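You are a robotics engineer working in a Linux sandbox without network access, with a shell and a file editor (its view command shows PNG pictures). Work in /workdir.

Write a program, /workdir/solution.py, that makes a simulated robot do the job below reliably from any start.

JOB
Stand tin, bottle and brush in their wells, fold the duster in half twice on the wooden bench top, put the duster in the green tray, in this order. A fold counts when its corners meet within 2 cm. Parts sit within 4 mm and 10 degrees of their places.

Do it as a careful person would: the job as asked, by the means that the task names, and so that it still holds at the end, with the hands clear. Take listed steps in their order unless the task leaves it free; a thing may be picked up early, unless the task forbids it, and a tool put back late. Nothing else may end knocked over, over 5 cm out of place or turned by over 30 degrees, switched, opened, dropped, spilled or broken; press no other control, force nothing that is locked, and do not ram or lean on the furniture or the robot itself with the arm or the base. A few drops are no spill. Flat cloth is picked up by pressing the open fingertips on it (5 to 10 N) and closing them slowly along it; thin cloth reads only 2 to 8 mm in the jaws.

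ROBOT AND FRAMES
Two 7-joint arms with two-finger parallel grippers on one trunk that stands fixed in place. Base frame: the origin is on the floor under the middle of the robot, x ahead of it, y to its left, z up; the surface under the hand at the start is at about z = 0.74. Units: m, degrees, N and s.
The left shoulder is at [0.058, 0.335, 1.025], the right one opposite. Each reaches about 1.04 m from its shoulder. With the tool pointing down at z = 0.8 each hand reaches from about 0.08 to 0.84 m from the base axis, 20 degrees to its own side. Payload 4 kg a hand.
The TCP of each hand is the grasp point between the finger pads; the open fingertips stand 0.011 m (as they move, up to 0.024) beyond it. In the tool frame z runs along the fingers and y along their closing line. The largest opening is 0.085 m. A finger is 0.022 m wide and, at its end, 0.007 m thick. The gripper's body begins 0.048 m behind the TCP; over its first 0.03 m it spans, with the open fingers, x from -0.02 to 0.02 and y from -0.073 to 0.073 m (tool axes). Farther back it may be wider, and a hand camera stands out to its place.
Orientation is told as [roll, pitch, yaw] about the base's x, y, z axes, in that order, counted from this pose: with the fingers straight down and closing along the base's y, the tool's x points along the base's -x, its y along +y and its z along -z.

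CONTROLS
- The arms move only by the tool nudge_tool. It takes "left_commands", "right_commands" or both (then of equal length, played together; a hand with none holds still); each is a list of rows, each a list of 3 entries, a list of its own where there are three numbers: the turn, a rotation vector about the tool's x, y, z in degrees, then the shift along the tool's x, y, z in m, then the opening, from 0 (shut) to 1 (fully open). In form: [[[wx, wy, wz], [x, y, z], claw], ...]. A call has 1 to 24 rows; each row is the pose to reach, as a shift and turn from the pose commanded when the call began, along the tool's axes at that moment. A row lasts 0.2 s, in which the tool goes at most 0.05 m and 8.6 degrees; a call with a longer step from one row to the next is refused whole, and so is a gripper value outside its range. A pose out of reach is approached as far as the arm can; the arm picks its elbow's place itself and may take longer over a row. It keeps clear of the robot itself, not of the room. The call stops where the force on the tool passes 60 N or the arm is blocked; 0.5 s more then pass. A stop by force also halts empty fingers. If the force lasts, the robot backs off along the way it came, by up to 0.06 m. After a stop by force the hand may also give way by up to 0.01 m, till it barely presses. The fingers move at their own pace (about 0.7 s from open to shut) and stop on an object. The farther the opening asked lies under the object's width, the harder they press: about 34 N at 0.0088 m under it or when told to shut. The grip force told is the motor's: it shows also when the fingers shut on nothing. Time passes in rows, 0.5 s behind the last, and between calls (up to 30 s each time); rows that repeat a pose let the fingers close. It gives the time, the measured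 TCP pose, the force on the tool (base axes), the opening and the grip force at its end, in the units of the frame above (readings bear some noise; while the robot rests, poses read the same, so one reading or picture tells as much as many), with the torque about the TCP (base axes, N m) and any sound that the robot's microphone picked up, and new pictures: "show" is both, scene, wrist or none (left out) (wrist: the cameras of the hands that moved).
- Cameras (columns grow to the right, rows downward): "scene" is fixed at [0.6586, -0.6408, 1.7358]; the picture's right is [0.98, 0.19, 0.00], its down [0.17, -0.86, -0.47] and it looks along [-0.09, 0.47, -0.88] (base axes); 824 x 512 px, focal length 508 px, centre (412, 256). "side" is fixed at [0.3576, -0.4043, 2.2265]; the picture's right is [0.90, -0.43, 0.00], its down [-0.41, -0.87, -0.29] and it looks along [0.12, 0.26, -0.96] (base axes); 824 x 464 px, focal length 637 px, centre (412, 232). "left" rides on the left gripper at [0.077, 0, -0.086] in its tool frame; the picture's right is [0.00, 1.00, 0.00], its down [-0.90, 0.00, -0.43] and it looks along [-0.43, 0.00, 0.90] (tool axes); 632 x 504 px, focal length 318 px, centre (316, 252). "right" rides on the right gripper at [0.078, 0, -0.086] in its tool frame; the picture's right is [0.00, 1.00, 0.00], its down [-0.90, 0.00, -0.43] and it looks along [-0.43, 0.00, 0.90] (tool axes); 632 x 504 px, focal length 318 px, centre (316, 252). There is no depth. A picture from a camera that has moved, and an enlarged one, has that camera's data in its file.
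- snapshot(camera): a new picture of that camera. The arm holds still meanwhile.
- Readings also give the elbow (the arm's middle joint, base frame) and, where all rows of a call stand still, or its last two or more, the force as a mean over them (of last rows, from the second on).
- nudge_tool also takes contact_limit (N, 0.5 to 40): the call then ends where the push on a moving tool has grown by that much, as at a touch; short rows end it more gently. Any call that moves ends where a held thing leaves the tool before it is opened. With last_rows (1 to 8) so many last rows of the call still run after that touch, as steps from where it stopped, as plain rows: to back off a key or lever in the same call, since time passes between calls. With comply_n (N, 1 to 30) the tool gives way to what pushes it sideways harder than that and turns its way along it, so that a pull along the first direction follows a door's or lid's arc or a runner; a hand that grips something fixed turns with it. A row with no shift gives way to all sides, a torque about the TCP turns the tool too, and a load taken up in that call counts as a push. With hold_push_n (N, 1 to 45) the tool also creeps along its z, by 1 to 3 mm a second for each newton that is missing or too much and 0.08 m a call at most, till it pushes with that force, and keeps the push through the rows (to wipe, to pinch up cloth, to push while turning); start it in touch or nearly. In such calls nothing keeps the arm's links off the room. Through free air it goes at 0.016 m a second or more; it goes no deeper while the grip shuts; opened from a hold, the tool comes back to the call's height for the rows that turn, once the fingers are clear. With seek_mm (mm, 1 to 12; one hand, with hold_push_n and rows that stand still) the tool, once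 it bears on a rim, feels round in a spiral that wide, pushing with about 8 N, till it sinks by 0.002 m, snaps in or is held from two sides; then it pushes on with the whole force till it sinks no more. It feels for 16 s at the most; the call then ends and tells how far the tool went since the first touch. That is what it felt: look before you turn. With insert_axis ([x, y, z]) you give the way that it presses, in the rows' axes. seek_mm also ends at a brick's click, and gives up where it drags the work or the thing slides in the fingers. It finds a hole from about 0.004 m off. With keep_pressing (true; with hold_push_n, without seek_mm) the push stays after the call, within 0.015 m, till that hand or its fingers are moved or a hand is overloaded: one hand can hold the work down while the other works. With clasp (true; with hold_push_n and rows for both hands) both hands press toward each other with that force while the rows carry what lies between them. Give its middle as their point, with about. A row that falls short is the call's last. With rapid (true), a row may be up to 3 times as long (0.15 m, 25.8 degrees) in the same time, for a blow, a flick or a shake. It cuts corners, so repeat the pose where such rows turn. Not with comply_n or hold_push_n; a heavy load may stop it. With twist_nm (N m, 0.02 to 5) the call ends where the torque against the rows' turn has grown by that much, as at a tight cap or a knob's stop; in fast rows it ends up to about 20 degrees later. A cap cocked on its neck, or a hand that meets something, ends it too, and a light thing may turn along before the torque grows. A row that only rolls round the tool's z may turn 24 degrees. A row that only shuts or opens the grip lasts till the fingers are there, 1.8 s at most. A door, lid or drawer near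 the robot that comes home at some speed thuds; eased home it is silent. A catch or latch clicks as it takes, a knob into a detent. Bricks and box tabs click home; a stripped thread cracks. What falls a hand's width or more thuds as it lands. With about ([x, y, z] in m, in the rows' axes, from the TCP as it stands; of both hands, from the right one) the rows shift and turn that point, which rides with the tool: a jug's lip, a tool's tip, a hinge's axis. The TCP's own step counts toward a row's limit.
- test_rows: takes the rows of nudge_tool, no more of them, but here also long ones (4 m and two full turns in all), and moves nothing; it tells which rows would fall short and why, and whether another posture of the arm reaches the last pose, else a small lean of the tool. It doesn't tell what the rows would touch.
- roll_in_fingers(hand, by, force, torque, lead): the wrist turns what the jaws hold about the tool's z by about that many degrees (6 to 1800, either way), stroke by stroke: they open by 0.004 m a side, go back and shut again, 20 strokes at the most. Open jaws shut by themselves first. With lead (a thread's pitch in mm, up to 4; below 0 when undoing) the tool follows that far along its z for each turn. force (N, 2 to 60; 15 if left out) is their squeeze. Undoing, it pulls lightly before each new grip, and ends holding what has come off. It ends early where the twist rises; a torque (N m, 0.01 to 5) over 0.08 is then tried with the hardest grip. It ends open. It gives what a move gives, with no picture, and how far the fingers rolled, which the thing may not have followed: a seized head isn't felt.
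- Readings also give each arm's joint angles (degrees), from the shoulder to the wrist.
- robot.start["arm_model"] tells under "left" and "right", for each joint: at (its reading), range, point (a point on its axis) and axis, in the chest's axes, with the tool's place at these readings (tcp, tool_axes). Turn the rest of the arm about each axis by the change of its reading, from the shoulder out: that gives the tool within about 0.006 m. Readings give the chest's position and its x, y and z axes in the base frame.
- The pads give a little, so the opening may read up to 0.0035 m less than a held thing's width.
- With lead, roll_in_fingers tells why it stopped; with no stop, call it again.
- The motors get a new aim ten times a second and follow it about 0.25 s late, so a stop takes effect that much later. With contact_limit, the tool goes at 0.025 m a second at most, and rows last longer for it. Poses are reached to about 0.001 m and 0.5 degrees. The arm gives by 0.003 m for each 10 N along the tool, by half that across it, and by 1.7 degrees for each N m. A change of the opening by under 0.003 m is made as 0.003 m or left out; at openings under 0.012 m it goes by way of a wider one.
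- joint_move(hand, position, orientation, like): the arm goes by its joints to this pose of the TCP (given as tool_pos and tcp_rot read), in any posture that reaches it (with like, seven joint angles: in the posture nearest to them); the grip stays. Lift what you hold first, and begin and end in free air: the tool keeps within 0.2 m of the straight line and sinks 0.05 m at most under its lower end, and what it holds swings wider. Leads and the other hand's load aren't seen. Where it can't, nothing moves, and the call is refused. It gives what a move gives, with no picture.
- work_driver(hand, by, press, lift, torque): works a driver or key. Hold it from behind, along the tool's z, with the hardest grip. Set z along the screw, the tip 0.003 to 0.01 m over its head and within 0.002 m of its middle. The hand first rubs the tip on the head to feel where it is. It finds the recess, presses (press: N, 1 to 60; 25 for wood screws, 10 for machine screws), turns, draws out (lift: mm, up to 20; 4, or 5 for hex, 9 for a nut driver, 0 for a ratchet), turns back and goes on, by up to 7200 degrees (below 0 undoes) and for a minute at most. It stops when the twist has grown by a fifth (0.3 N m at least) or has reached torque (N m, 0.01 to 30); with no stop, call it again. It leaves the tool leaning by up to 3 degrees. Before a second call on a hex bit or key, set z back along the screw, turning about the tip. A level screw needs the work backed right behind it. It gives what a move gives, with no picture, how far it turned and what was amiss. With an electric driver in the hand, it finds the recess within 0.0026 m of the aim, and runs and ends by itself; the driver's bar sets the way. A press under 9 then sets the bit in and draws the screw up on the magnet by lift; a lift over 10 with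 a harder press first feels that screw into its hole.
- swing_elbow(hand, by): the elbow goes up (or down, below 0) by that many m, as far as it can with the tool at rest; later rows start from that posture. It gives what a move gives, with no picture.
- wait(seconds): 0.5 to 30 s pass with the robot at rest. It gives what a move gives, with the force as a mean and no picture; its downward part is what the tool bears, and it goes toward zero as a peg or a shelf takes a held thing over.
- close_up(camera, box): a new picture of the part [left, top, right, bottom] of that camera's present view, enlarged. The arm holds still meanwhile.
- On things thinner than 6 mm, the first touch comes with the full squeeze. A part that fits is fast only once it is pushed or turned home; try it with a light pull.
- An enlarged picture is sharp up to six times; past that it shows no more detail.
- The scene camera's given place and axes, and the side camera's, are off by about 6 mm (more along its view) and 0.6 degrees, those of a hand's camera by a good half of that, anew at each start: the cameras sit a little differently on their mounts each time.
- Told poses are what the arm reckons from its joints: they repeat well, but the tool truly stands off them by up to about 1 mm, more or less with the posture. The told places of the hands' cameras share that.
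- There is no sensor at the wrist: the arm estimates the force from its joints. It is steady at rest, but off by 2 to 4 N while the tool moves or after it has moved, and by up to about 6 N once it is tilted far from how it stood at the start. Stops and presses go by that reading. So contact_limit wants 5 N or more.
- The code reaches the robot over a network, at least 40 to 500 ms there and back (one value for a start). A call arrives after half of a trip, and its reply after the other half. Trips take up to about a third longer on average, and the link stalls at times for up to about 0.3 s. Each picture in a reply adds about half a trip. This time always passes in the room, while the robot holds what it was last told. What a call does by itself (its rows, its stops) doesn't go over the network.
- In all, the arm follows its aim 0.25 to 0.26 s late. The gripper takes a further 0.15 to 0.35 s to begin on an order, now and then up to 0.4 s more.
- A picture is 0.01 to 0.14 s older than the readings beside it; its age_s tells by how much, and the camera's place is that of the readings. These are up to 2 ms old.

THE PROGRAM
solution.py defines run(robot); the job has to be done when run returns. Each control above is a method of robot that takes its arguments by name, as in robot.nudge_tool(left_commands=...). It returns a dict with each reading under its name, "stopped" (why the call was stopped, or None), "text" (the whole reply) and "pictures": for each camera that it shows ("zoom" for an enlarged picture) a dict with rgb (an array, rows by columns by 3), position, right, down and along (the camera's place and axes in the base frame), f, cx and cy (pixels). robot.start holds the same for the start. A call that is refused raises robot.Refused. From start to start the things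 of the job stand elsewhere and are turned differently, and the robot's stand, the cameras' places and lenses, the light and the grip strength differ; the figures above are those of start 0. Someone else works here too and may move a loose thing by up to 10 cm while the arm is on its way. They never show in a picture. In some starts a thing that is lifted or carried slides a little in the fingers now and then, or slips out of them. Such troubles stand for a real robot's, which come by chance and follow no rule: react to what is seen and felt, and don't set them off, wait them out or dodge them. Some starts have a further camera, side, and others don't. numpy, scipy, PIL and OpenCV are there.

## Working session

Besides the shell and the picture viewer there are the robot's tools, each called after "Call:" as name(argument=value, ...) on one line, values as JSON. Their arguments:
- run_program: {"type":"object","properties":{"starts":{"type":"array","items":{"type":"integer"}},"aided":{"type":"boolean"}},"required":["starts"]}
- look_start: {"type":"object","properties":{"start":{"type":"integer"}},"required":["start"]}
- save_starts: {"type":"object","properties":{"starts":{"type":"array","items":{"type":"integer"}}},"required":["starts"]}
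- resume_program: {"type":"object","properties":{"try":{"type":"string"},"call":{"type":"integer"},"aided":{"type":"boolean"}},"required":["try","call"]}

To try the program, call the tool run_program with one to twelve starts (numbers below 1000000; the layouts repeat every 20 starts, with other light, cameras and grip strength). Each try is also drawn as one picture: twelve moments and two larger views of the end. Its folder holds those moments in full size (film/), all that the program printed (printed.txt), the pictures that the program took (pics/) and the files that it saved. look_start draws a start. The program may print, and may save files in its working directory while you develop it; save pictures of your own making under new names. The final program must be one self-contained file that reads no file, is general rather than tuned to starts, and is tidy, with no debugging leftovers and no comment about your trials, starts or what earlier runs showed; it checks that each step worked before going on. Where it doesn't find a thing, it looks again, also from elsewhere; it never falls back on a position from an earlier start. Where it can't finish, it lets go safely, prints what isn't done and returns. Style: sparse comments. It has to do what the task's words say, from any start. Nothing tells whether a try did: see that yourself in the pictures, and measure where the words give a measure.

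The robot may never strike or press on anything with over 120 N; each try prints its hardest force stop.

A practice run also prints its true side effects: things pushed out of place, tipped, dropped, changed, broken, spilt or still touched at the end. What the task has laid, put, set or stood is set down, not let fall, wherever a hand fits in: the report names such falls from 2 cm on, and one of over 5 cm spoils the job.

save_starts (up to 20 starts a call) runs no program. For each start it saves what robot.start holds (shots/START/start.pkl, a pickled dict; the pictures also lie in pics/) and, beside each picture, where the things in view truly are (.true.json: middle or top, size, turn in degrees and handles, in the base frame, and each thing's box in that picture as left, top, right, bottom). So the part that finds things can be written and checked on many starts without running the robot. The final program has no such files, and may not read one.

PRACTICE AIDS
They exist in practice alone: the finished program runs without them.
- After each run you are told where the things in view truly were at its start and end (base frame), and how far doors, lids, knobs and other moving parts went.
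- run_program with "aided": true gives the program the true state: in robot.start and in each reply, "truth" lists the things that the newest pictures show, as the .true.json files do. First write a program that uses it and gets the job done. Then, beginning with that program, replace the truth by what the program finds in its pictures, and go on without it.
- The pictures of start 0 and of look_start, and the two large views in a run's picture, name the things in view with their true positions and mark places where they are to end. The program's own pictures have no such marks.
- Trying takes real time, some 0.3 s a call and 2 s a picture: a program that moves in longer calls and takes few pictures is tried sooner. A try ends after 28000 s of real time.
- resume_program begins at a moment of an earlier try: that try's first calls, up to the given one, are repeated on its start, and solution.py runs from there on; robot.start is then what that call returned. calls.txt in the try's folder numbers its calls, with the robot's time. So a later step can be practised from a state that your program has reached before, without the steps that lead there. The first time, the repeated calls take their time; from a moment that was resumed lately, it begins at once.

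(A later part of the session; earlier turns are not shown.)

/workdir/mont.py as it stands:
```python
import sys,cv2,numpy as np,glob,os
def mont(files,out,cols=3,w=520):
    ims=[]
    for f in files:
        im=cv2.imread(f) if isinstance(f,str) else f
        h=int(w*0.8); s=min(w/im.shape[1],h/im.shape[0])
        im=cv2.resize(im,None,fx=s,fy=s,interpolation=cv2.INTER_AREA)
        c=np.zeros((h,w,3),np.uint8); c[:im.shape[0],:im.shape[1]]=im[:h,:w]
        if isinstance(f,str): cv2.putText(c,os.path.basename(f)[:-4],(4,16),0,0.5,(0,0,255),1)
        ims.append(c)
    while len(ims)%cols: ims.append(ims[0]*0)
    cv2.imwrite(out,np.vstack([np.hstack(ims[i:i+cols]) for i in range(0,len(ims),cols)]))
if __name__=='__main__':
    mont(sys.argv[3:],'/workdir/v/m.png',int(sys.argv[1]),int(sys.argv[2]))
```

Call:
run_program(starts=[312,332,352,372,392,412,319,339,359,379,399,419], aided=true)

```text
start 312: the program ran to its end; ended at 103 s after 47 calls; force stops 0; side effects: none; picture: runs/048_start312/film.png
truly, at the start (base frame, m): green tray middle [0.578, -0.258, 0.752], turned -11.0 degrees; polish tin middle [0.668, 0.288, 0.758], turned -98.0 degrees; oil bottle middle [0.441, 0.335, 0.789], turned 40.0 degrees; track brush middle [0.632, 0.363, 0.783], turned 88.0 degrees; duster middle [0.549, 0.067, 0.742], its own corners [[0.375, 0.207, 0.741], [0.407, -0.104, 0.741], [0.724, -0.069, 0.742], [0.689, 0.227, 0.741]], 98% lying open; wooden bench top top [0.562, -0.025, 0.74], turned 90.0 degrees; green tray top [0.539, -0.251, 0.744], turned -11.0 degrees; guide block middle [0.545, 0.455, 0.751], turned -90.0 degrees; guide block middle [0.615, 0.455, 0.751], turned -90.0 degrees; sash stile middle [0.615, 0.53, 0.8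], turned -180.0 degrees; sash roller middle [0.52, 0.54, 0.758], turned -90.0 degrees
truly, at the end (base frame, m): green tray middle [0.578, -0.258, 0.752], turned -11.0 degrees; polish tin middle [0.668, 0.288, 0.758], turned -98.0 degrees; oil bottle middle [0.441, 0.335, 0.789], turned 40.0 degrees; track brush middle [0.632, 0.363, 0.783], turned 88.0 degrees; duster middle [0.481, 0.063, 0.744], its own corners [[0.429, 0.216, 0.743], [0.396, -0.074, 0.743], [0.399, -0.074, 0.741], [0.431, 0.21, 0.741]], 44% lying open; wooden bench top top [0.562, -0.025, 0.74], turned 90.0 degrees; green tray top [0.539, -0.251, 0.744], turned -11.0 degrees; roller carton middle [0.425, -0.51, 0.75], turned 0.0 degrees; brown card box right front ear middle [0.402, -0.681, 0.741], turned to -0.0 degrees (shut 90.0, open 0.0); brown card box inner wall middle [0.515, -0.621, 0.741], turned to -0.0 degrees (shut 90.0, open 0.0); brown card box wall top middle [0.515, -0.65, 0.741], turned to -0.0 degrees (shut 90.0, open 0.0); rivet carton middle [0.56, -0.51, 0.748], turned 0.0 degrees; brown card box front wall middle [0.515, -0.68, 0.741], turned to -0.0 degrees (shut 90.0, open 0.0); brown card box right side middle [0.402, -0.798, 0.741], turned to 0.0 degrees (shut 90.0, open 0.0); brown card box middle [0.515, -0.798, 0.741], turned -180.0 degrees
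truly, parts that move: brown card box right front ear turns from 90 (shut) to 0 (open) degrees: -0 at the start, -0 to -0 on the way, -0 at the end; brown card box inner wall turns from 90 (shut) to 0 (open) degrees: -0 at the start, -0 to -0 on the way, -0 at the end; brown card box wall top turns from 90 (shut) to 0 (open) degrees: -0 at the start, -0 to -0 on the way, -0 at the end; brown card box front wall turns from 90 (shut) to 0 (open) degrees: -0 at the start, -0 to -0 on the way, -0 at the end; brown card box right side turns from 90 (shut) to 0 (open) degrees: 0 at the start, 0 to 0 on the way, 0 at the end; brown card box left front ear turns from 90 (shut) to 0 (open) degrees: -0 at the start, -0 to -0 on the way, -0 at the end

start 332: the program ran to its end; ended at 154 s after 62 calls; force stops 0; side effects: duster is still touched; picture: runs/048_start332/film.png
truly, at the start (base frame, m): green tray middle [0.578, -0.258, 0.752], turned -11.0 degrees; polish tin middle [0.668, 0.288, 0.758], turned -98.0 degrees; oil bottle middle [0.441, 0.335, 0.789], turned 40.0 degrees; track brush middle [0.632, 0.363, 0.783], turned 88.0 degrees; duster middle [0.549, 0.067, 0.742], its own corners [[0.375, 0.207, 0.741], [0.407, -0.104, 0.741], [0.724, -0.069, 0.742], [0.689, 0.227, 0.741]], 98% lying open; wooden bench top top [0.562, -0.025, 0.74], turned 90.0 degrees; green tray top [0.539, -0.251, 0.744], turned -11.0 degrees; guide block middle [0.545, 0.455, 0.751], turned -90.0 degrees; guide block middle [0.615, 0.455, 0.751], turned -90.0 degrees; sash stile middle [0.615, 0.53, 0.8], turned -180.0 degrees; sash roller middle [0.52, 0.54, 0.758], turned -90.0 degrees; rivet carton middle [0.56, -0.51, 0.748], turned 0.0 degrees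; roller carton middle [0.425, -0.51, 0.75], turned 0.0 degrees
truly, at the end (base frame, m): green tray middle [0.578, -0.258, 0.752], turned -11.0 degrees; polish tin middle [0.668, 0.288, 0.758], turned -98.0 degrees; oil bottle middle [0.441, 0.335, 0.789], turned 40.0 degrees; track brush middle [0.632, 0.363, 0.783], turned 88.0 degrees; duster middle [0.522, 0.128, 0.845], its own corners [[0.44, 0.153, 0.78], [0.454, 0.133, 0.764], [0.453, 0.144, 0.763], [0.452, 0.15, 0.781]], 8% lying open; wooden bench top top [0.562, -0.025, 0.74], turned 90.0 degrees; green tray top [0.539, -0.251, 0.744], turned -11.0 degrees; guide block middle [0.545, 0.455, 0.751], turned -90.0 degrees; guide block middle [0.615, 0.455, 0.751], turned -90.0 degrees; sash stile middle [0.615, 0.53, 0.8], turned -180.0 degrees
truly, parts that move: brown card box right front ear turns from 90 (shut) to 0 (open) degrees: -0 at the start, -0 to -0 on the way, -0 at the end; brown card box inner wall turns from 90 (shut) to 0 (open) degrees: -0 at the start, -0 to -0 on the way, -0 at the end; brown card box wall top turns from 90 (shut) to 0 (open) degrees: -0 at the start, -0 to -0 on the way, -0 at the end; brown card box front wall turns from 90 (shut) to 0 (open) degrees: -0 at the start, -0 to -0 on the way, -0 at the end; brown card box right side turns from 90 (shut) to 0 (open) degrees: 0 at the start, 0 to 0 on the way, 0 at the end; brown card box left front ear turns from 90 (shut) to 0 (open) degrees: -0 at the start, -0 to -0 on the way, -0 at the end

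start 352: the program ran to its end; ended at 136 s after 62 calls; force stops 0; side effects: duster is still touched; picture: runs/048_start352/film.png
truly, at the start (base frame, m): green tray middle [0.578, -0.258, 0.752], turned -11.0 degrees; polish tin middle [0.668, 0.288, 0.758], turned -98.0 degrees; oil bottle middle [0.441, 0.335, 0.789], turned 40.0 degrees; track brush middle [0.632, 0.363, 0.783], turned 88.0 degrees; duster middle [0.549, 0.067, 0.742], its own corners [[0.375, 0.207, 0.741], [0.407, -0.104, 0.741], [0.724, -0.069, 0.742], [0.689, 0.227, 0.741]], 98% lying open; wooden bench top top [0.562, -0.025, 0.74], turned 90.0 degrees; green tray top [0.539, -0.251, 0.744], turned -11.0 degrees; guide block middle [0.545, 0.455, 0.751], turned -90.0 degrees; guide block middle [0.615, 0.455, 0.751], turned -90.0 degrees; sash stile middle [0.615, 0.53, 0.8], turned -180.0 degrees; sash roller middle [0.52, 0.54, 0.758], turned -90.0 degrees; sash stile middle [0.615, 0.615, 0.8], turned -180.0 degrees; sash roller middle [0.52, 0.625, 0.758], turned -90.0 degrees; dust seal middle [0.44, 0.625, 0.752], turned -90.0 degrees; rivet carton middle [0.56, -0.51, 0.748], turned 0.0 degrees; roller carton middle [0.425, -0.51, 0.75], turned 0.0 degrees
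truly, at the end (base frame, m): green tray middle [0.578, -0.258, 0.752], turned -11.0 degrees; polish tin middle [0.668, 0.288, 0.758], turned -98.0 degrees; oil bottle middle [0.441, 0.335, 0.789], turned 40.0 degrees; track brush middle [0.632, 0.363, 0.783], turned 88.0 degrees; duster middle [0.516, 0.131, 0.844], its own corners [[0.438, 0.146, 0.774], [0.444, 0.129, 0.768], [0.442, 0.142, 0.766], [0.446, 0.145, 0.768]], 7% lying open; wooden bench top top [0.562, -0.025, 0.74], turned 90.0 degrees; green tray top [0.539, -0.251, 0.744], turned -11.0 degrees; guide block middle [0.615, 0.455, 0.751], turned -90.0 degrees; guide block middle [0.545, 0.455, 0.751], turned -90.0 degrees; sash stile middle [0.615, 0.53, 0.8], turned -180.0 degrees
truly, parts that move: brown card box right front ear turns from 90 (shut) to 0 (open) degrees: -0 at the start, -0 to -0 on the way, -0 at the end; brown card box inner wall turns from 90 (shut) to 0 (open) degrees: -0 at the start, -0 to -0 on the way, -0 at the end; brown card box wall top turns from 90 (shut) to 0 (open) degrees: -0 at the start, -0 to -0 on the way, -0 at the end; brown card box front wall turns from 90 (shut) to 0 (open) degrees: -0 at the start, -0 to -0 on the way, -0 at the end; brown card box right side turns from 90 (shut) to 0 (open) degrees: 0 at the start, 0 to 0 on the way, 0 at the end; brown card box left front ear turns from 90 (shut) to 0 (open) degrees: -0 at the start, -0 to -0 on the way, -0 at the end

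start 372: the program ran to its end; ended at 140 s after 62 calls; force stops 0; side effects: duster is still touched; picture: runs/048_start372/film.png
truly, at the start (base frame, m): green tray middle [0.578, -0.259, 0.752], turned -11.0 degrees; polish tin middle [0.668, 0.288, 0.758], turned -98.0 degrees; oil bottle middle [0.441, 0.335, 0.789], turned 40.0 degrees; track brush middle [0.632, 0.363, 0.783], turned 88.0 degrees; duster middle [0.549, 0.067, 0.742], its own corners [[0.375, 0.207, 0.741], [0.407, -0.104, 0.741], [0.724, -0.07, 0.742], [0.689, 0.227, 0.741]], 98% lying open; wooden bench top top [0.562, -0.025, 0.74], turned 90.0 degrees; green tray top [0.539, -0.251, 0.744], turned -11.0 degrees; guide block middle [0.545, 0.455, 0.751], turned -90.0 degrees; guide block middle [0.615, 0.455, 0.751], turned -90.0 degrees; sash stile middle [0.615, 0.53, 0.8], turned -180.0 degrees; sash roller middle [0.52, 0.54, 0.758], turned -90.0 degrees; rivet carton middle [0.56, -0.51, 0.748], turned 0.0 degrees; roller carton middle [0.425, -0.51, 0.75], turned 0.0 degrees
truly, at the end (base frame, m): green tray middle [0.578, -0.259, 0.752], turned -11.0 degrees; polish tin middle [0.668, 0.288, 0.758], turned -98.0 degrees; oil bottle middle [0.441, 0.335, 0.789], turned 40.0 degrees; track brush middle [0.632, 0.363, 0.783], turned 88.0 degrees; duster middle [0.508, 0.128, 0.842], its own corners [[0.426, 0.15, 0.776], [0.436, 0.13, 0.768], [0.431, 0.142, 0.766], [0.435, 0.15, 0.77]], 7% lying open; green tray top [0.539, -0.251, 0.744], turned -11.0 degrees; guide block middle [0.615, 0.455, 0.751], turned -90.0 degrees; guide block middle [0.545, 0.455, 0.751], turned -90.0 degrees; sash stile middle [0.615, 0.53, 0.8], turned -180.0 degrees
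truly, parts that move: brown card box right front ear turns from 90 (shut) to 0 (open) degrees: -0 at the start, -0 to -0 on the way, -0 at the end; brown card box inner wall turns from 90 (shut) to 0 (open) degrees: -0 at the start, -0 to -0 on the way, -0 at the end; brown card box wall top turns from 90 (shut) to 0 (open) degrees: -0 at the start, -0 to -0 on the way, -0 at the end; brown card box front wall turns from 90 (shut) to 0 (open) degrees: -0 at the start, -0 to -0 on the way, -0 at the end; brown card box right side turns from 90 (shut) to 0 (open) degrees: 0 at the start, 0 to 0 on the way, 0 at the end; brown card box left front ear turns from 90 (shut) to 0 (open) degrees: -0 at the start, -0 to -0 on the way, -0 at the end

start 392: the program ran to its end; ended at 172 s after 62 calls; force stops 0; side effects: duster is still touched; picture: runs/048_start392/film.png
truly, at the start (base frame, m): green tray middle [0.578, -0.258, 0.752], turned -11.0 degrees; polish tin middle [0.668, 0.288, 0.758], turned -98.0 degrees; oil bottle middle [0.441, 0.335, 0.789], turned 40.0 degrees; track brush middle [0.632, 0.363, 0.783], turned 88.0 degrees; duster middle [0.549, 0.067, 0.742], its own corners [[0.375, 0.207, 0.741], [0.407, -0.104, 0.741], [0.724, -0.069, 0.742], [0.689, 0.227, 0.741]], 98% lying open; wooden bench top top [0.562, -0.025, 0.74], turned 90.0 degrees; green tray top [0.539, -0.251, 0.744], turned -11.0 degrees; guide block middle [0.545, 0.455, 0.751], turned -90.0 degrees; guide block middle [0.615, 0.455, 0.751], turned -90.0 degrees; sash stile middle [0.615, 0.53, 0.8], turned -180.0 degrees; sash roller middle [0.52, 0.54, 0.758], turned -90.0 degrees; sash stile middle [0.615, 0.615, 0.8], turned -180.0 degrees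; dust seal middle [0.44, 0.625, 0.752], turned -90.0 degrees; sash roller middle [0.52, 0.625, 0.758], turned -90.0 degrees; rivet carton middle [0.56, -0.51, 0.748], turned 0.0 degrees
truly, at the end (base frame, m): green tray middle [0.578, -0.258, 0.752], turned -11.0 degrees; polish tin middle [0.668, 0.288, 0.758], turned -98.0 degrees; oil bottle middle [0.441, 0.335, 0.789], turned 40.0 degrees; track brush middle [0.632, 0.363, 0.783], turned 88.0 degrees; duster middle [0.521, 0.119, 0.845], its own corners [[0.441, 0.123, 0.775], [0.451, 0.105, 0.765], [0.45, 0.113, 0.763], [0.456, 0.121, 0.764]], 6% lying open; wooden bench top top [0.562, -0.025, 0.74], turned 90.0 degrees; green tray top [0.539, -0.251, 0.744], turned -11.0 degrees; guide block middle [0.545, 0.455, 0.751], turned -90.0 degrees; guide block middle [0.615, 0.455, 0.751], turned -90.0 degrees; sash stile middle [0.615, 0.53, 0.8], turned -180.0 degrees
truly, parts that move: brown card box right front ear turns from 90 (shut) to 0 (open) degrees: -0 at the start, -0 to -0 on the way, -0 at the end; brown card box inner wall turns from 90 (shut) to 0 (open) degrees: -0 at the start, -0 to -0 on the way, -0 at the end; brown card box wall top turns from 90 (shut) to 0 (open) degrees: -0 at the start, -0 to -0 on the way, -0 at the end; brown card box front wall turns from 90 (shut) to 0 (open) degrees: -0 at the start, -0 to -0 on the way, -0 at the end; brown card box right side turns from 90 (shut) to 0 (open) degrees: 0 at the start, 0 to 0 on the way, 0 at the end; brown card box left front ear turns from 90 (shut) to 0 (open) degrees: -0 at the start, -0 to -0 on the way, -0 at the end

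start 412: the program ran to its end; ended at 153 s after 62 calls; force stops 0; side effects: duster is still touched; picture: runs/048_start412/film.png
truly, at the start (base frame, m): green tray middle [0.578, -0.258, 0.752], turned -11.0 degrees; polish tin middle [0.668, 0.288, 0.758], turned -98.0 degrees; oil bottle middle [0.441, 0.335, 0.789], turned 40.0 degrees; track brush middle [0.632, 0.363, 0.783], turned 88.0 degrees; duster middle [0.549, 0.067, 0.742], its own corners [[0.375, 0.207, 0.741], [0.407, -0.104, 0.741], [0.724, -0.069, 0.742], [0.689, 0.227, 0.741]], 98% lying open; wooden bench top top [0.562, -0.025, 0.74], turned 90.0 degrees; green tray top [0.539, -0.251, 0.744], turned -11.0 degrees; guide block middle [0.545, 0.455, 0.751], turned -90.0 degrees; guide block middle [0.615, 0.455, 0.751], turned -90.0 degrees; sash stile middle [0.615, 0.53, 0.8], turned -180.0 degrees; sash roller middle [0.52, 0.54, 0.758], turned -90.0 degrees; rivet carton middle [0.56, -0.51, 0.748], turned 0.0 degrees; roller carton middle [0.425, -0.51, 0.75], turned 0.0 degrees
truly, at the end (base frame, m): green tray middle [0.578, -0.258, 0.752], turned -11.0 degrees; polish tin middle [0.668, 0.288, 0.758], turned -98.0 degrees; oil bottle middle [0.441, 0.335, 0.789], turned 40.0 degrees; track brush middle [0.632, 0.363, 0.783], turned 88.0 degrees; duster middle [0.522, 0.124, 0.843], its own corners [[0.445, 0.137, 0.771], [0.452, 0.122, 0.764], [0.451, 0.129, 0.761], [0.455, 0.135, 0.763]], 6% lying open; wooden bench top top [0.562, -0.025, 0.74], turned 90.0 degrees; green tray top [0.539, -0.251, 0.744], turned -11.0 degrees; guide block middle [0.615, 0.455, 0.751], turned -90.0 degrees; guide block middle [0.545, 0.455, 0.751], turned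 -90.0 degrees; sash stile middle [0.615, 0.53, 0.8], turned -180.0 degrees
truly, parts that move: brown card box right front ear turns from 90 (shut) to 0 (open) degrees: -0 at the start, -0 to -0 on the way, -0 at the end; brown card box inner wall turns from 90 (shut) to 0 (open) degrees: -0 at the start, -0 to -0 on the way, -0 at the end; brown card box wall top turns from 90 (shut) to 0 (open) degrees: -0 at the start, -0 to -0 on the way, -0 at the end; brown card box front wall turns from 90 (shut) to 0 (open) degrees: -0 at the start, -0 to -0 on the way, -0 at the end; brown card box right side turns from 90 (shut) to 0 (open) degrees: 0 at the start, 0 to 0 on the way, 0 at the end; brown card box left front ear turns from 90 (shut) to 0 (open) degrees: -0 at the start, -0 to -0 on the way, -0 at the end

start 319: the program ran to its end; ended at 213 s after 82 calls; force stops 0; side effects: duster is still touched; picture: runs/048_start319/film.png
truly, at the start (base frame, m): green tray middle [0.517, -0.289, 0.752], turned 8.0 degrees; polish tin middle [0.737, 0.274, 0.758], turned -163.0 degrees; oil bottle middle [0.587, 0.302, 0.789], turned 70.0 degrees; track brush middle [0.746, 0.182, 0.783], turned 177.0 degrees; duster middle [0.524, 0.049, 0.742], its own corners [[0.355, 0.195, 0.741], [0.376, -0.117, 0.741], [0.694, -0.093, 0.742], [0.669, 0.204, 0.741]], 98% lying open; wooden bench top top [0.562, -0.025, 0.74], turned 90.0 degrees; green tray top [0.478, -0.295, 0.744], turned 8.0 degrees; rivet carton middle [0.56, -0.51, 0.748], turned 0.0 degrees; roller carton middle [0.425, -0.51, 0.75], turned 0.0 degrees
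truly, at the end (base frame, m): green tray middle [0.517, -0.289, 0.752], turned 8.0 degrees; polish tin middle [0.737, 0.274, 0.758], turned -163.0 degrees; oil bottle middle [0.587, 0.302, 0.789], turned 70.0 degrees; track brush middle [0.746, 0.182, 0.783], turned 177.0 degrees; duster middle [0.532, 0.121, 0.836], its own corners [[0.423, 0.122, 0.78], [0.434, 0.11, 0.769], [0.558, 0.157, 0.741], [0.591, 0.145, 0.742]], 11% lying open; wooden bench top top [0.562, -0.025, 0.74], turned 90.0 degrees; green tray top [0.478, -0.295, 0.744], turned 8.0 degrees; guide block middle [0.545, 0.455, 0.751], turned -90.0 degrees; guide block middle [0.615, 0.455, 0.751], turned -90.0 degrees; sash stile middle [0.615, 0.53, 0.8], turned -180.0 degrees
truly, parts that move: brown card box right front ear turns from 90 (shut) to 0 (open) degrees: -0 at the start, -0 to -0 on the way, -0 at the end; brown card box inner wall turns from 90 (shut) to 0 (open) degrees: -0 at the start, -0 to -0 on the way, -0 at the end; brown card box wall top turns from 90 (shut) to 0 (open) degrees: -0 at the start, -0 to -0 on the way, -0 at the end; brown card box front wall turns from 90 (shut) to 0 (open) degrees: -0 at the start, -0 to -0 on the way, -0 at the end; brown card box right side turns from 90 (shut) to 0 (open) degrees: 0 at the start, 0 to 0 on the way, 0 at the end; brown card box left front ear turns from 90 (shut) to 0 (open) degrees: -0 at the start, -0 to -0 on the way, -0 at the end

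start 339: the program ran to its end; ended at 98 s after 42 calls; force stops 0; side effects: none; picture: runs/048_start339/film.png
truly, at the start (base frame, m): green tray middle [0.517, -0.289, 0.752], turned 8.0 degrees; polish tin middle [0.737, 0.274, 0.758], turned -163.0 degrees; oil bottle middle [0.587, 0.302, 0.789], turned 70.0 degrees; track brush middle [0.746, 0.182, 0.783], turned 177.0 degrees; duster middle [0.524, 0.049, 0.742], its own corners [[0.355, 0.195, 0.741], [0.376, -0.117, 0.741], [0.694, -0.093, 0.742], [0.669, 0.204, 0.741]], 98% lying open; wooden bench top top [0.562, -0.025, 0.74], turned 90.0 degrees; green tray top [0.478, -0.295, 0.744], turned 8.0 degrees
truly, at the end (base frame, m): green tray middle [0.517, -0.289, 0.752], turned 8.0 degrees; polish tin middle [0.737, 0.274, 0.758], turned -163.0 degrees; oil bottle middle [0.587, 0.302, 0.789], turned 70.0 degrees; track brush middle [0.746, 0.182, 0.783], turned 177.0 degrees; duster middle [0.488, 0.037, 0.743], its own corners [[0.408, 0.186, 0.743], [0.423, -0.112, 0.743], [0.423, -0.11, 0.741], [0.412, 0.181, 0.741]], 46% lying open; wooden bench top top [0.562, -0.025, 0.74], turned 90.0 degrees; green tray top [0.478, -0.295, 0.744], turned 8.0 degrees; roller carton middle [0.425, -0.51, 0.75], turned 0.0 degrees; brown card box right front ear middle [0.402, -0.681, 0.741], turned to -0.0 degrees (shut 90.0, open 0.0); brown card box inner wall middle [0.515, -0.621, 0.741], turned to -0.0 degrees (shut 90.0, open 0.0); brown card box wall top middle [0.515, -0.65, 0.741], turned to -0.0 degrees (shut 90.0, open 0.0); rivet carton middle [0.56, -0.51, 0.748], turned 0.0 degrees; brown card box front wall middle [0.515, -0.68, 0.741], turned to -0.0 degrees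 (shut 90.0, open 0.0); brown card box right side middle [0.402, -0.798, 0.741], turned to 0.0 degrees (shut 90.0, open 0.0); brown card box middle [0.515, -0.798, 0.741], turned 180.0 degrees; brown card box left front ear middle [0.628, -0.681, 0.741], turned to -0.0 degrees (shut 90.0, open 0.0)
truly, parts that move: brown card box right front ear turns from 90 (shut) to 0 (open) degrees: -0 at the start, -0 to -0 on the way, -0 at the end; brown card box inner wall turns from 90 (shut) to 0 (open) degrees: -0 at the start, -0 to -0 on the way, -0 at the end; brown card box wall top turns from 90 (shut) to 0 (open) degrees: -0 at the start, -0 to -0 on the way, -0 at the end; brown card box front wall turns from 90 (shut) to 0 (open) degrees: -0 at the start, -0 to -0 on the way, -0 at the end; brown card box right side turns from 90 (shut) to 0 (open) degrees: 0 at the start, 0 to 0 on the way, 0 at the end; brown card box left front ear turns from 90 (shut) to 0 (open) degrees: -0 at the start, -0 to -0 on the way, -0 at the end

start 359: the program ran to its end; ended at 156 s after 64 calls; force stops 0; side effects: duster is still touched; picture: runs/048_start359/film.png
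truly, at the start (base frame, m): green tray middle [0.517, -0.289, 0.752], turned 8.0 degrees; polish tin middle [0.737, 0.274, 0.758], turned -163.0 degrees; oil bottle middle [0.587, 0.302, 0.789], turned 70.0 degrees; track brush middle [0.746, 0.182, 0.783], turned 177.0 degrees; duster middle [0.524, 0.049, 0.742], its own corners [[0.355, 0.195, 0.741], [0.376, -0.117, 0.741], [0.694, -0.093, 0.742], [0.669, 0.204, 0.741]], 98% lying open; wooden bench top top [0.562, -0.025, 0.74], turned 90.0 degrees; green tray top [0.478, -0.295, 0.744], turned 8.0 degrees; guide block middle [0.545, 0.455, 0.751], turned -90.0 degrees; guide block middle [0.615, 0.455, 0.751], turned -90.0 degrees; sash stile middle [0.615, 0.53, 0.8], turned -180.0 degrees; rivet carton middle [0.56, -0.51, 0.748], turned 0.0 degrees; roller carton middle [0.425, -0.51, 0.75], turned 0.0 degrees; sash roller middle [0.52, 0.54, 0.758], turned -90.0 degrees
truly, at the end (base frame, m): green tray middle [0.517, -0.289, 0.752], turned 8.0 degrees; polish tin middle [0.737, 0.274, 0.758], turned -163.0 degrees; oil bottle middle [0.587, 0.302, 0.789], turned 70.0 degrees; track brush middle [0.746, 0.182, 0.783], turned 177.0 degrees; duster middle [0.499, 0.127, 0.844], its own corners [[0.42, 0.148, 0.774], [0.429, 0.133, 0.767], [0.429, 0.144, 0.764], [0.434, 0.146, 0.766]], 7% lying open; wooden bench top top [0.562, -0.025, 0.74], turned 90.0 degrees; guide block middle [0.545, 0.455, 0.751], turned -90.0 degrees; guide block middle [0.615, 0.455, 0.751], turned -90.0 degrees; sash stile middle [0.615, 0.53, 0.8], turned -180.0 degrees
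truly, parts that move: brown card box right front ear turns from 90 (shut) to 0 (open) degrees: -0 at the start, -0 to -0 on the way, -0 at the end; brown card box inner wall turns from 90 (shut) to 0 (open) degrees: -0 at the start, -0 to -0 on the way, -0 at the end; brown card box wall top turns from 90 (shut) to 0 (open) degrees: -0 at the start, -0 to -0 on the way, -0 at the end; brown card box front wall turns from 90 (shut) to 0 (open) degrees: -0 at the start, -0 to -0 on the way, -0 at the end; brown card box right side turns from 90 (shut) to 0 (open) degrees: 0 at the start, 0 to 0 on the way, 0 at the end; brown card box left front ear turns from 90 (shut) to 0 (open) degrees: -0 at the start, -0 to -0 on the way, -0 at the end

start 379: the program ran to its end; ended at 152 s after 62 calls; force stops 0; side effects: duster is still touched; picture: runs/048_start379/film.png
truly, at the start (base frame, m): green tray middle [0.517, -0.289, 0.752], turned 8.0 degrees; polish tin middle [0.737, 0.274, 0.758], turned -163.0 degrees; oil bottle middle [0.587, 0.302, 0.789], turned 70.0 degrees; track brush middle [0.746, 0.182, 0.783], turned 177.0 degrees; duster middle [0.524, 0.049, 0.742], its own corners [[0.355, 0.195, 0.741], [0.376, -0.117, 0.741], [0.694, -0.093, 0.742], [0.669, 0.204, 0.741]], 98% lying open; wooden bench top top [0.562, -0.025, 0.74], turned 90.0 degrees; green tray top [0.478, -0.295, 0.744], turned 8.0 degrees; rivet carton middle [0.56, -0.51, 0.748], turned 0.0 degrees; roller carton middle [0.425, -0.51, 0.75], turned 0.0 degrees
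truly, at the end (base frame, m): green tray middle [0.517, -0.289, 0.752], turned 8.0 degrees; polish tin middle [0.737, 0.274, 0.758], turned -163.0 degrees; oil bottle middle [0.587, 0.302, 0.789], turned 70.0 degrees; track brush middle [0.746, 0.182, 0.783], turned 177.0 degrees; duster middle [0.499, 0.127, 0.845], its own corners [[0.42, 0.154, 0.776], [0.43, 0.132, 0.767], [0.427, 0.138, 0.767], [0.431, 0.147, 0.768]], 7% lying open; wooden bench top top [0.562, -0.025, 0.74], turned 90.0 degrees; green tray top [0.478, -0.295, 0.744], turned 8.0 degrees; guide block middle [0.545, 0.455, 0.751], turned -90.0 degrees; guide block middle [0.615, 0.455, 0.751], turned -90.0 degrees; sash stile middle [0.615, 0.53, 0.8], turned -180.0 degrees
truly, parts that move: brown card box right front ear turns from 90 (shut) to 0 (open) degrees: -0 at the start, -0 to -0 on the way, -0 at the end; brown card box inner wall turns from 90 (shut) to 0 (open) degrees: -0 at the start, -0 to -0 on the way, -0 at the end; brown card box wall top turns from 90 (shut) to 0 (open) degrees: -0 at the start, -0 to -0 on the way, -0 at the end; brown card box front wall turns from 90 (shut) to 0 (open) degrees: -0 at the start, -0 to -0 on the way, -0 at the end; brown card box right side turns from 90 (shut) to 0 (open) degrees: 0 at the start, 0 to 0 on the way, 0 at the end; brown card box left front ear turns from 90 (shut) to 0 (open) degrees: -0 at the start, -0 to -0 on the way, -0 at the end

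start 399: the program ran to its end; ended at 155 s after 63 calls; force stops 0; side effects: duster is still touched; picture: runs/048_start399/film.png
truly, at the start (base frame, m): green tray middle [0.517, -0.289, 0.752], turned 8.0 degrees; polish tin middle [0.737, 0.274, 0.758], turned -163.0 degrees; oil bottle middle [0.587, 0.302, 0.789], turned 70.0 degrees; track brush middle [0.746, 0.182, 0.783], turned 177.0 degrees; duster middle [0.524, 0.049, 0.742], its own corners [[0.355, 0.195, 0.741], [0.376, -0.117, 0.741], [0.694, -0.093, 0.742], [0.669, 0.204, 0.741]], 98% lying open; wooden bench top top [0.562, -0.025, 0.74], turned 90.0 degrees; green tray top [0.478, -0.295, 0.744], turned 8.0 degrees; guide block middle [0.545, 0.455, 0.751], turned -90.0 degrees; guide block middle [0.615, 0.455, 0.751], turned -90.0 degrees; rivet carton middle [0.56, -0.51, 0.748], turned 0.0 degrees; roller carton middle [0.425, -0.51, 0.75], turned 0.0 degrees; sash stile middle [0.615, 0.53, 0.8], turned -180.0 degrees; sash roller middle [0.52, 0.54, 0.758], turned -90.0 degrees
truly, at the end (base frame, m): green tray middle [0.517, -0.289, 0.752], turned 8.0 degrees; polish tin middle [0.737, 0.274, 0.758], turned -163.0 degrees; oil bottle middle [0.587, 0.302, 0.789], turned 70.0 degrees; track brush middle [0.746, 0.182, 0.783], turned 177.0 degrees; duster middle [0.499, 0.125, 0.843], its own corners [[0.418, 0.134, 0.775], [0.428, 0.122, 0.767], [0.428, 0.128, 0.761], [0.433, 0.134, 0.762]], 6% lying open; wooden bench top top [0.562, -0.025, 0.74], turned 90.0 degrees; green tray top [0.478, -0.295, 0.744], turned 8.0 degrees; guide block middle [0.545, 0.455, 0.751], turned -90.0 degrees; guide block middle [0.615, 0.455, 0.751], turned -90.0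 degrees; sash stile middle [0.615, 0.53, 0.8], turned -180.0 degrees
truly, parts that move: brown card box right front ear turns from 90 (shut) to 0 (open) degrees: -0 at the start, -0 to -0 on the way, -0 at the end; brown card box inner wall turns from 90 (shut) to 0 (open) degrees: -0 at the start, -0 to -0 on the way, -0 at the end; brown card box wall top turns from 90 (shut) to 0 (open) degrees: -0 at the start, -0 to -0 on the way, -0 at the end; brown card box front wall turns from 90 (shut) to 0 (open) degrees: -0 at the start, -0 to -0 on the way, -0 at the end; brown card box right side turns from 90 (shut) to 0 (open) degrees: 0 at the start, 0 to 0 on the way, 0 at the end; brown card box left front ear turns from 90 (shut) to 0 (open) degrees: -0 at the start, -0 to -0 on the way, -0 at the end

start 419: the program ran to its end; ended at 164 s after 65 calls; force stops 0; side effects: duster is still touched; picture: runs/048_start419/film.png
truly, at the start (base frame, m): green tray middle [0.517, -0.289, 0.752], turned 8.0 degrees; polish tin middle [0.737, 0.274, 0.758], turned -163.0 degrees; oil bottle middle [0.587, 0.302, 0.789], turned 70.0 degrees; track brush middle [0.746, 0.182, 0.783], turned 177.0 degrees; duster middle [0.524, 0.049, 0.742], its own corners [[0.355, 0.195, 0.741], [0.376, -0.117, 0.741], [0.694, -0.093, 0.742], [0.669, 0.204, 0.741]], 98% lying open; wooden bench top top [0.562, -0.025, 0.74], turned 90.0 degrees; green tray top [0.478, -0.295, 0.744], turned 8.0 degrees; guide block middle [0.545, 0.455, 0.751], turned -90.0 degrees; guide block middle [0.615, 0.455, 0.751], turned -90.0 degrees; sash stile middle [0.615, 0.53, 0.8], turned -180.0 degrees; sash roller middle [0.52, 0.54, 0.758], turned -90.0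 degrees; rivet carton middle [0.56, -0.51, 0.748], turned 0.0 degrees
truly, at the end (base frame, m): green tray middle [0.517, -0.289, 0.752], turned 8.0 degrees; polish tin middle [0.737, 0.274, 0.758], turned -163.0 degrees; oil bottle middle [0.587, 0.302, 0.789], turned 70.0 degrees; track brush middle [0.746, 0.182, 0.783], turned 177.0 degrees; duster middle [0.496, 0.128, 0.846], its own corners [[0.42, 0.149, 0.774], [0.426, 0.134, 0.769], [0.425, 0.142, 0.767], [0.429, 0.146, 0.767]], 7% lying open; wooden bench top top [0.562, -0.025, 0.74], turned 90.0 degrees; green tray top [0.478, -0.295, 0.744], turned 8.0 degrees; guide block middle [0.545, 0.455, 0.751], turned -90.0 degrees; guide block middle [0.615, 0.455, 0.751], turned -90.0 degrees; sash stile middle [0.615, 0.53, 0.8], turned -180.0 degrees
truly, parts that move: brown card box right front ear turns from 90 (shut) to 0 (open) degrees: -0 at the start, -0 to -0 on the way, -0 at the end; brown card box inner wall turns from 90 (shut) to 0 (open) degrees: -0 at the start, -0 to -0 on the way, -0 at the end; brown card box wall top turns from 90 (shut) to 0 (open) degrees: -0 at the start, -0 to -0 on the way, -0 at the end; brown card box front wall turns from 90 (shut) to 0 (open) degrees: -0 at the start, -0 to -0 on the way, -0 at the end; brown card box right side turns from 90 (shut) to 0 (open) degrees: 0 at the start, 0 to 0 on the way, 0 at the end; brown card box left front ear turns from 90 (shut) to 0 (open) degrees: -0 at the start, -0 to -0 on the way, -0 at the end
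```

```bash
cd /workdir; for d in $(ls -d runs/048_start* | sort -t t -k3 -n); do echo -n "${d: -3} "; grep -e 'pinch.*len' $d/log.txt | sed -E 's/.*pinch (w[0-9./]*).*len (.*)/\1[\2]/' | tr '\n' ' '; grep hang $d/log.txt; grep LAY $d/log.txt | cut -d' ' -f2-5 | tr '\n' ' '; grep LAY $d/log.txt | tail -1 | cut -d' ' -f6; grep -e OFF -e Error $d/log.txt | head -2 | cut -c1-150; done
```

```text
312 w1.9/6.0[285 285] 319 w3.2/2.5[276 277] w3.2/2.9[256 260] hang (-75 -2 30) (-63 -12 22) (62 -64 1) (30 4 3)
A 170 (18 59) D 184 (48 37) E 175 (22 -25) F 174 (25 -23) A 178 (31 -27) B 179 (37 -31) C 180 (33 -16) C 175 (16 4) w3.2/2.5
332 w3.1/4.5[282 282] hang (-81 19 27) (-70 -8 15) (-73 -1 15) (-66 18 20)
A 10 (-1 0) E 12 (0 -3) F 14 (-2 -4) A 15 (-3 -6) B 14 (-2 -8) C 15 (-1 -9) D 16 (-3 -13) C 16 (-3 -14) w3.6/3.9
339 w2.6/2.6[281 281] 352 w5.6/4.0[283 284] hang (-83 18 21) (-78 -6 17) (-77 10 14) (-73 17 15)
A 12 (0 2) F 12 (0 1) A 13 (1 1) B 11 (3 1) C 13 (4 1) D 12 (3 1) E 9 (4 0) C 12 (4 0) w3.6/4.0
359 w3.2/5.6[286 284] hang (-81 1 22) (-73 -28 17) (-71 -18 13) (-66 -6 13)
A 15 (2 0) F 13 (3 0) A 13 (3 1) B 14 (5 1) C 14 (5 0) D 14 (5 1) E 15 (5 -1) C 15 (5 -1) w3.2/5.6
372 w5.9/5.9[282 283] hang (-98 21 23) (-92 -2 17) (-91 5 13) (-85 20 16)
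A 11 (3 1) A 13 (3 0) B 9 (3 -1) C 15 (5 1) D 14 (4 1) E 10 (5 0) F 14 (3 0) C 17 (4 1) w2.8/4.5
379 w5.8/4.0[280 281] hang (-84 16 24) (-75 6 17) (-74 13 16) (-71 15 16)
A 10 (2 3) A 10 (3 2) B 12 (4 1) C 11 (4 2) D 10 (5 2) E 11 (3 2) F 11 (3 2) C 10 (3 2) w6.1/4.3
392 w3.6/5.9[286 285] hang (-80 23 24) (-70 10 14) (-66 18 10) (-63 21 13)
A 19 (4 1) B 19 (3 0) C 16 (5 2) D 17 (4 2) E 17 (4 0) F 15 (3 1) A 15 (5 1) C 14 (6 2) w4.0/4.0
399 w3.5/3.5[285 283] hang (-84 7 25) (-42 -1 21) (-39 2 15) (-67 6 11)
A 58 (-38 15) B 62 (-37 21) C 57 (-37 12) D 56 (-31 18) E 25 (-5 0) F 20 (4 1) A 16 (4 2) C 18 (4 1) w4.1/4.1
412 w5.5/5.3[282 281] hang (-78 0 21) (-73 -16 15) (-70 -8 11) (-66 -3 12)
A 13 (4 1) C 13 (4 0) D 14 (3 0) E 12 (3 0) F 11 (2 0) A 11 (3 1) B 10 (3 0) C 11 (3 1) w5.3/3.5
419 w2.3/4.4[283 283] hang (-83 7 23) (-77 -34 22) (-76 -22 17) (-71 4 16)
A 15 (5 3) C 15 (6 3) D 16 (5 4) E 11 (5 0) F 14 (3 3) A 14 (5 3) B 12 (4 3) C 17 (5 4) w3.6/4.4
```

```bash
cd /workdir && for s in 312 319 339 399 419 352; do echo $s $(ls runs/048_start$s/pics/*.png | xargs -n1 basename | tail -n +7 | tr '\n' ' '); grep -v -e LAY -e hang runs/048_start$s/log.txt | grep -e pinch -e PINCH -e 'seen' | sed -E 's/ top[0-9]+//' | cut -c1-110; done
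```

```text
312 008_left.png 010_left.png 016_left.png 017_right.png 033_right.png 041_left.png 042_right.png 049_left.png 062_left.png
16s seen [321.1 309.7] 0.95 yaw5 folds 0
34s pinch w2.4/2.4
51s seen [158.4 320.1] 0.98 yaw-0 folds 1 0-3(-6 1 1) 1-2(-2 0 2) len 318 317
78s pinch w1.9/6.0 0-3(-6 1 1) 1-2(-2 1 2) len 285 285
97s UNPINCH w84.4/84.4 0-3(-2 6 2) 1-2(-3 0 2) len 292 286
102s seen [172.3 289.4] 0.85 yaw-6 folds None 0-3(-2 6 2) 1-2(-3 0 2) len 292 286
319 008_left.png 013_left.png 014_right.png 031_left.png 039_left.png 040_right.png 048_left.png 057_left.png 065_left.png 066_right.png 073_left.png 077_left.png 079_left.png
13s seen [322.2 309.3] 0.95 yaw3 folds 0
35s pinch w2.1/2.5
53s seen [158.8 322.3] 0.97 yaw0 folds 1 0-3(-9 2 1) 1-2(-4 1 1) len 318 317
87s pinch w3.2/2.5 0-3(-15 -3 1) 1-2(-2 -2 2) len 276 277
95s UNPINCH w84.4/84.4 0-3(-7 8 2) 1-2(-3 -1 2) len 297 288
102s seen [163.3 314.9] 0.93 yaw1 folds 1 0-3(-7 8 2) 1-2(-3 -1 2) len 297 288
137s pinch w3.2/2.9 0-3(-17 -6 0) 1-2(-2 -1 2) len 256 260
339 008_left.png 013_left.png 014_right.png 030_left.png 038_left.png 039_right.png 046_left.png 055_left.png
14s seen [323.4 309.8] 0.95 yaw3 folds 0
33s pinch w2.6/2.6
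50s seen [159.  319.2] 0.98 yaw-0 folds 1 0-3(-6 2 1) 1-2(-2 0 2) len 319 317
84s pinch w2.6/2.6 0-3(-11 -3 2) 1-2(0 -2 2) len 281 281
92s UNPINCH w83.8/84.5 0-3(-4 5 2) 1-2(0 -2 2) len 298 291
97s seen [166.3 296.8] 0.91 yaw3 folds None 0-3(-4 5 2) 1-2(0 -2 2) len 298 291
399 008_left.png 013_left.png 014_right.png 031_right.png 039_left.png 040_right.png 048_left.png 052_left.png 055_left.png
14s seen [322.9 309.6] 0.95 yaw3 folds 0
35s pinch w2.3/2.3
53s seen [158.1 321.3] 0.98 yaw0 folds 1 0-3(-8 1 1) 1-2(-2 -1 2) len 319 317
80s pinch w3.5/3.5 0-3(-7 1 1) 1-2(0 0 2) len 285 283
419 008_left.png 013_left.png 014_right.png 030_right.png 038_left.png 039_right.png 046_left.png 054_left.png
13s seen [322.4 310.1] 0.95 yaw3 folds 0
37s pinch w2.3/2.3
54s seen [158.5 319.3] 0.98 yaw-0 folds 1 0-3(-3 3 2) 1-2(-3 0 1) len 319 316
80s pinch w2.3/4.4 0-3(-5 1 1) 1-2(-2 1 1) len 283 283
352 008_left.png 013_left.png 014_right.png 029_right.png 037_left.png 038_right.png 045_left.png 049_left.png
13s seen [322.9 309.9] 0.95 yaw5 folds 0
30s pinch w2.3/2.3
46s seen [158.4 319.4] 0.98 yaw0 folds 1 0-3(-9 2 1) 1-2(-3 1 2) len 319 318
70s pinch w5.6/4.0 0-3(-7 0 1) 1-2(-2 1 1) len 283 284
```

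```bash
cd /workdir && python3 - <<'E'
import cv2
from mont import mont
fs=['312/pics/049_left','419/pics/046_left','339/pics/046_left','319/pics/048_left','399/pics/048_left','352/pics/045_left']
ims=[]
for f in fs:
    im=cv2.imread('runs/048_start'+f+'.png')[230:400,200:432]; im=cv2.resize(im,None,fx=2.2,fy=2.2,interpolation=cv2.INTER_CUBIC); cv2.putText(im,f[:3],(4,16),0,.6,(0,0,255),2); ims.append(im)
for f in ['399/pics/052_left','352/pics/049_left','399/pics/055_left']:
    im=cv2.imread('runs/048_start'+f+'.png'); cv2.putText(im,f,(4,16),0,.6,(0,0,255),2); ims.append(im)
mont(ims,'v/m.png',3,510)
E
```

```text
(no output)
```

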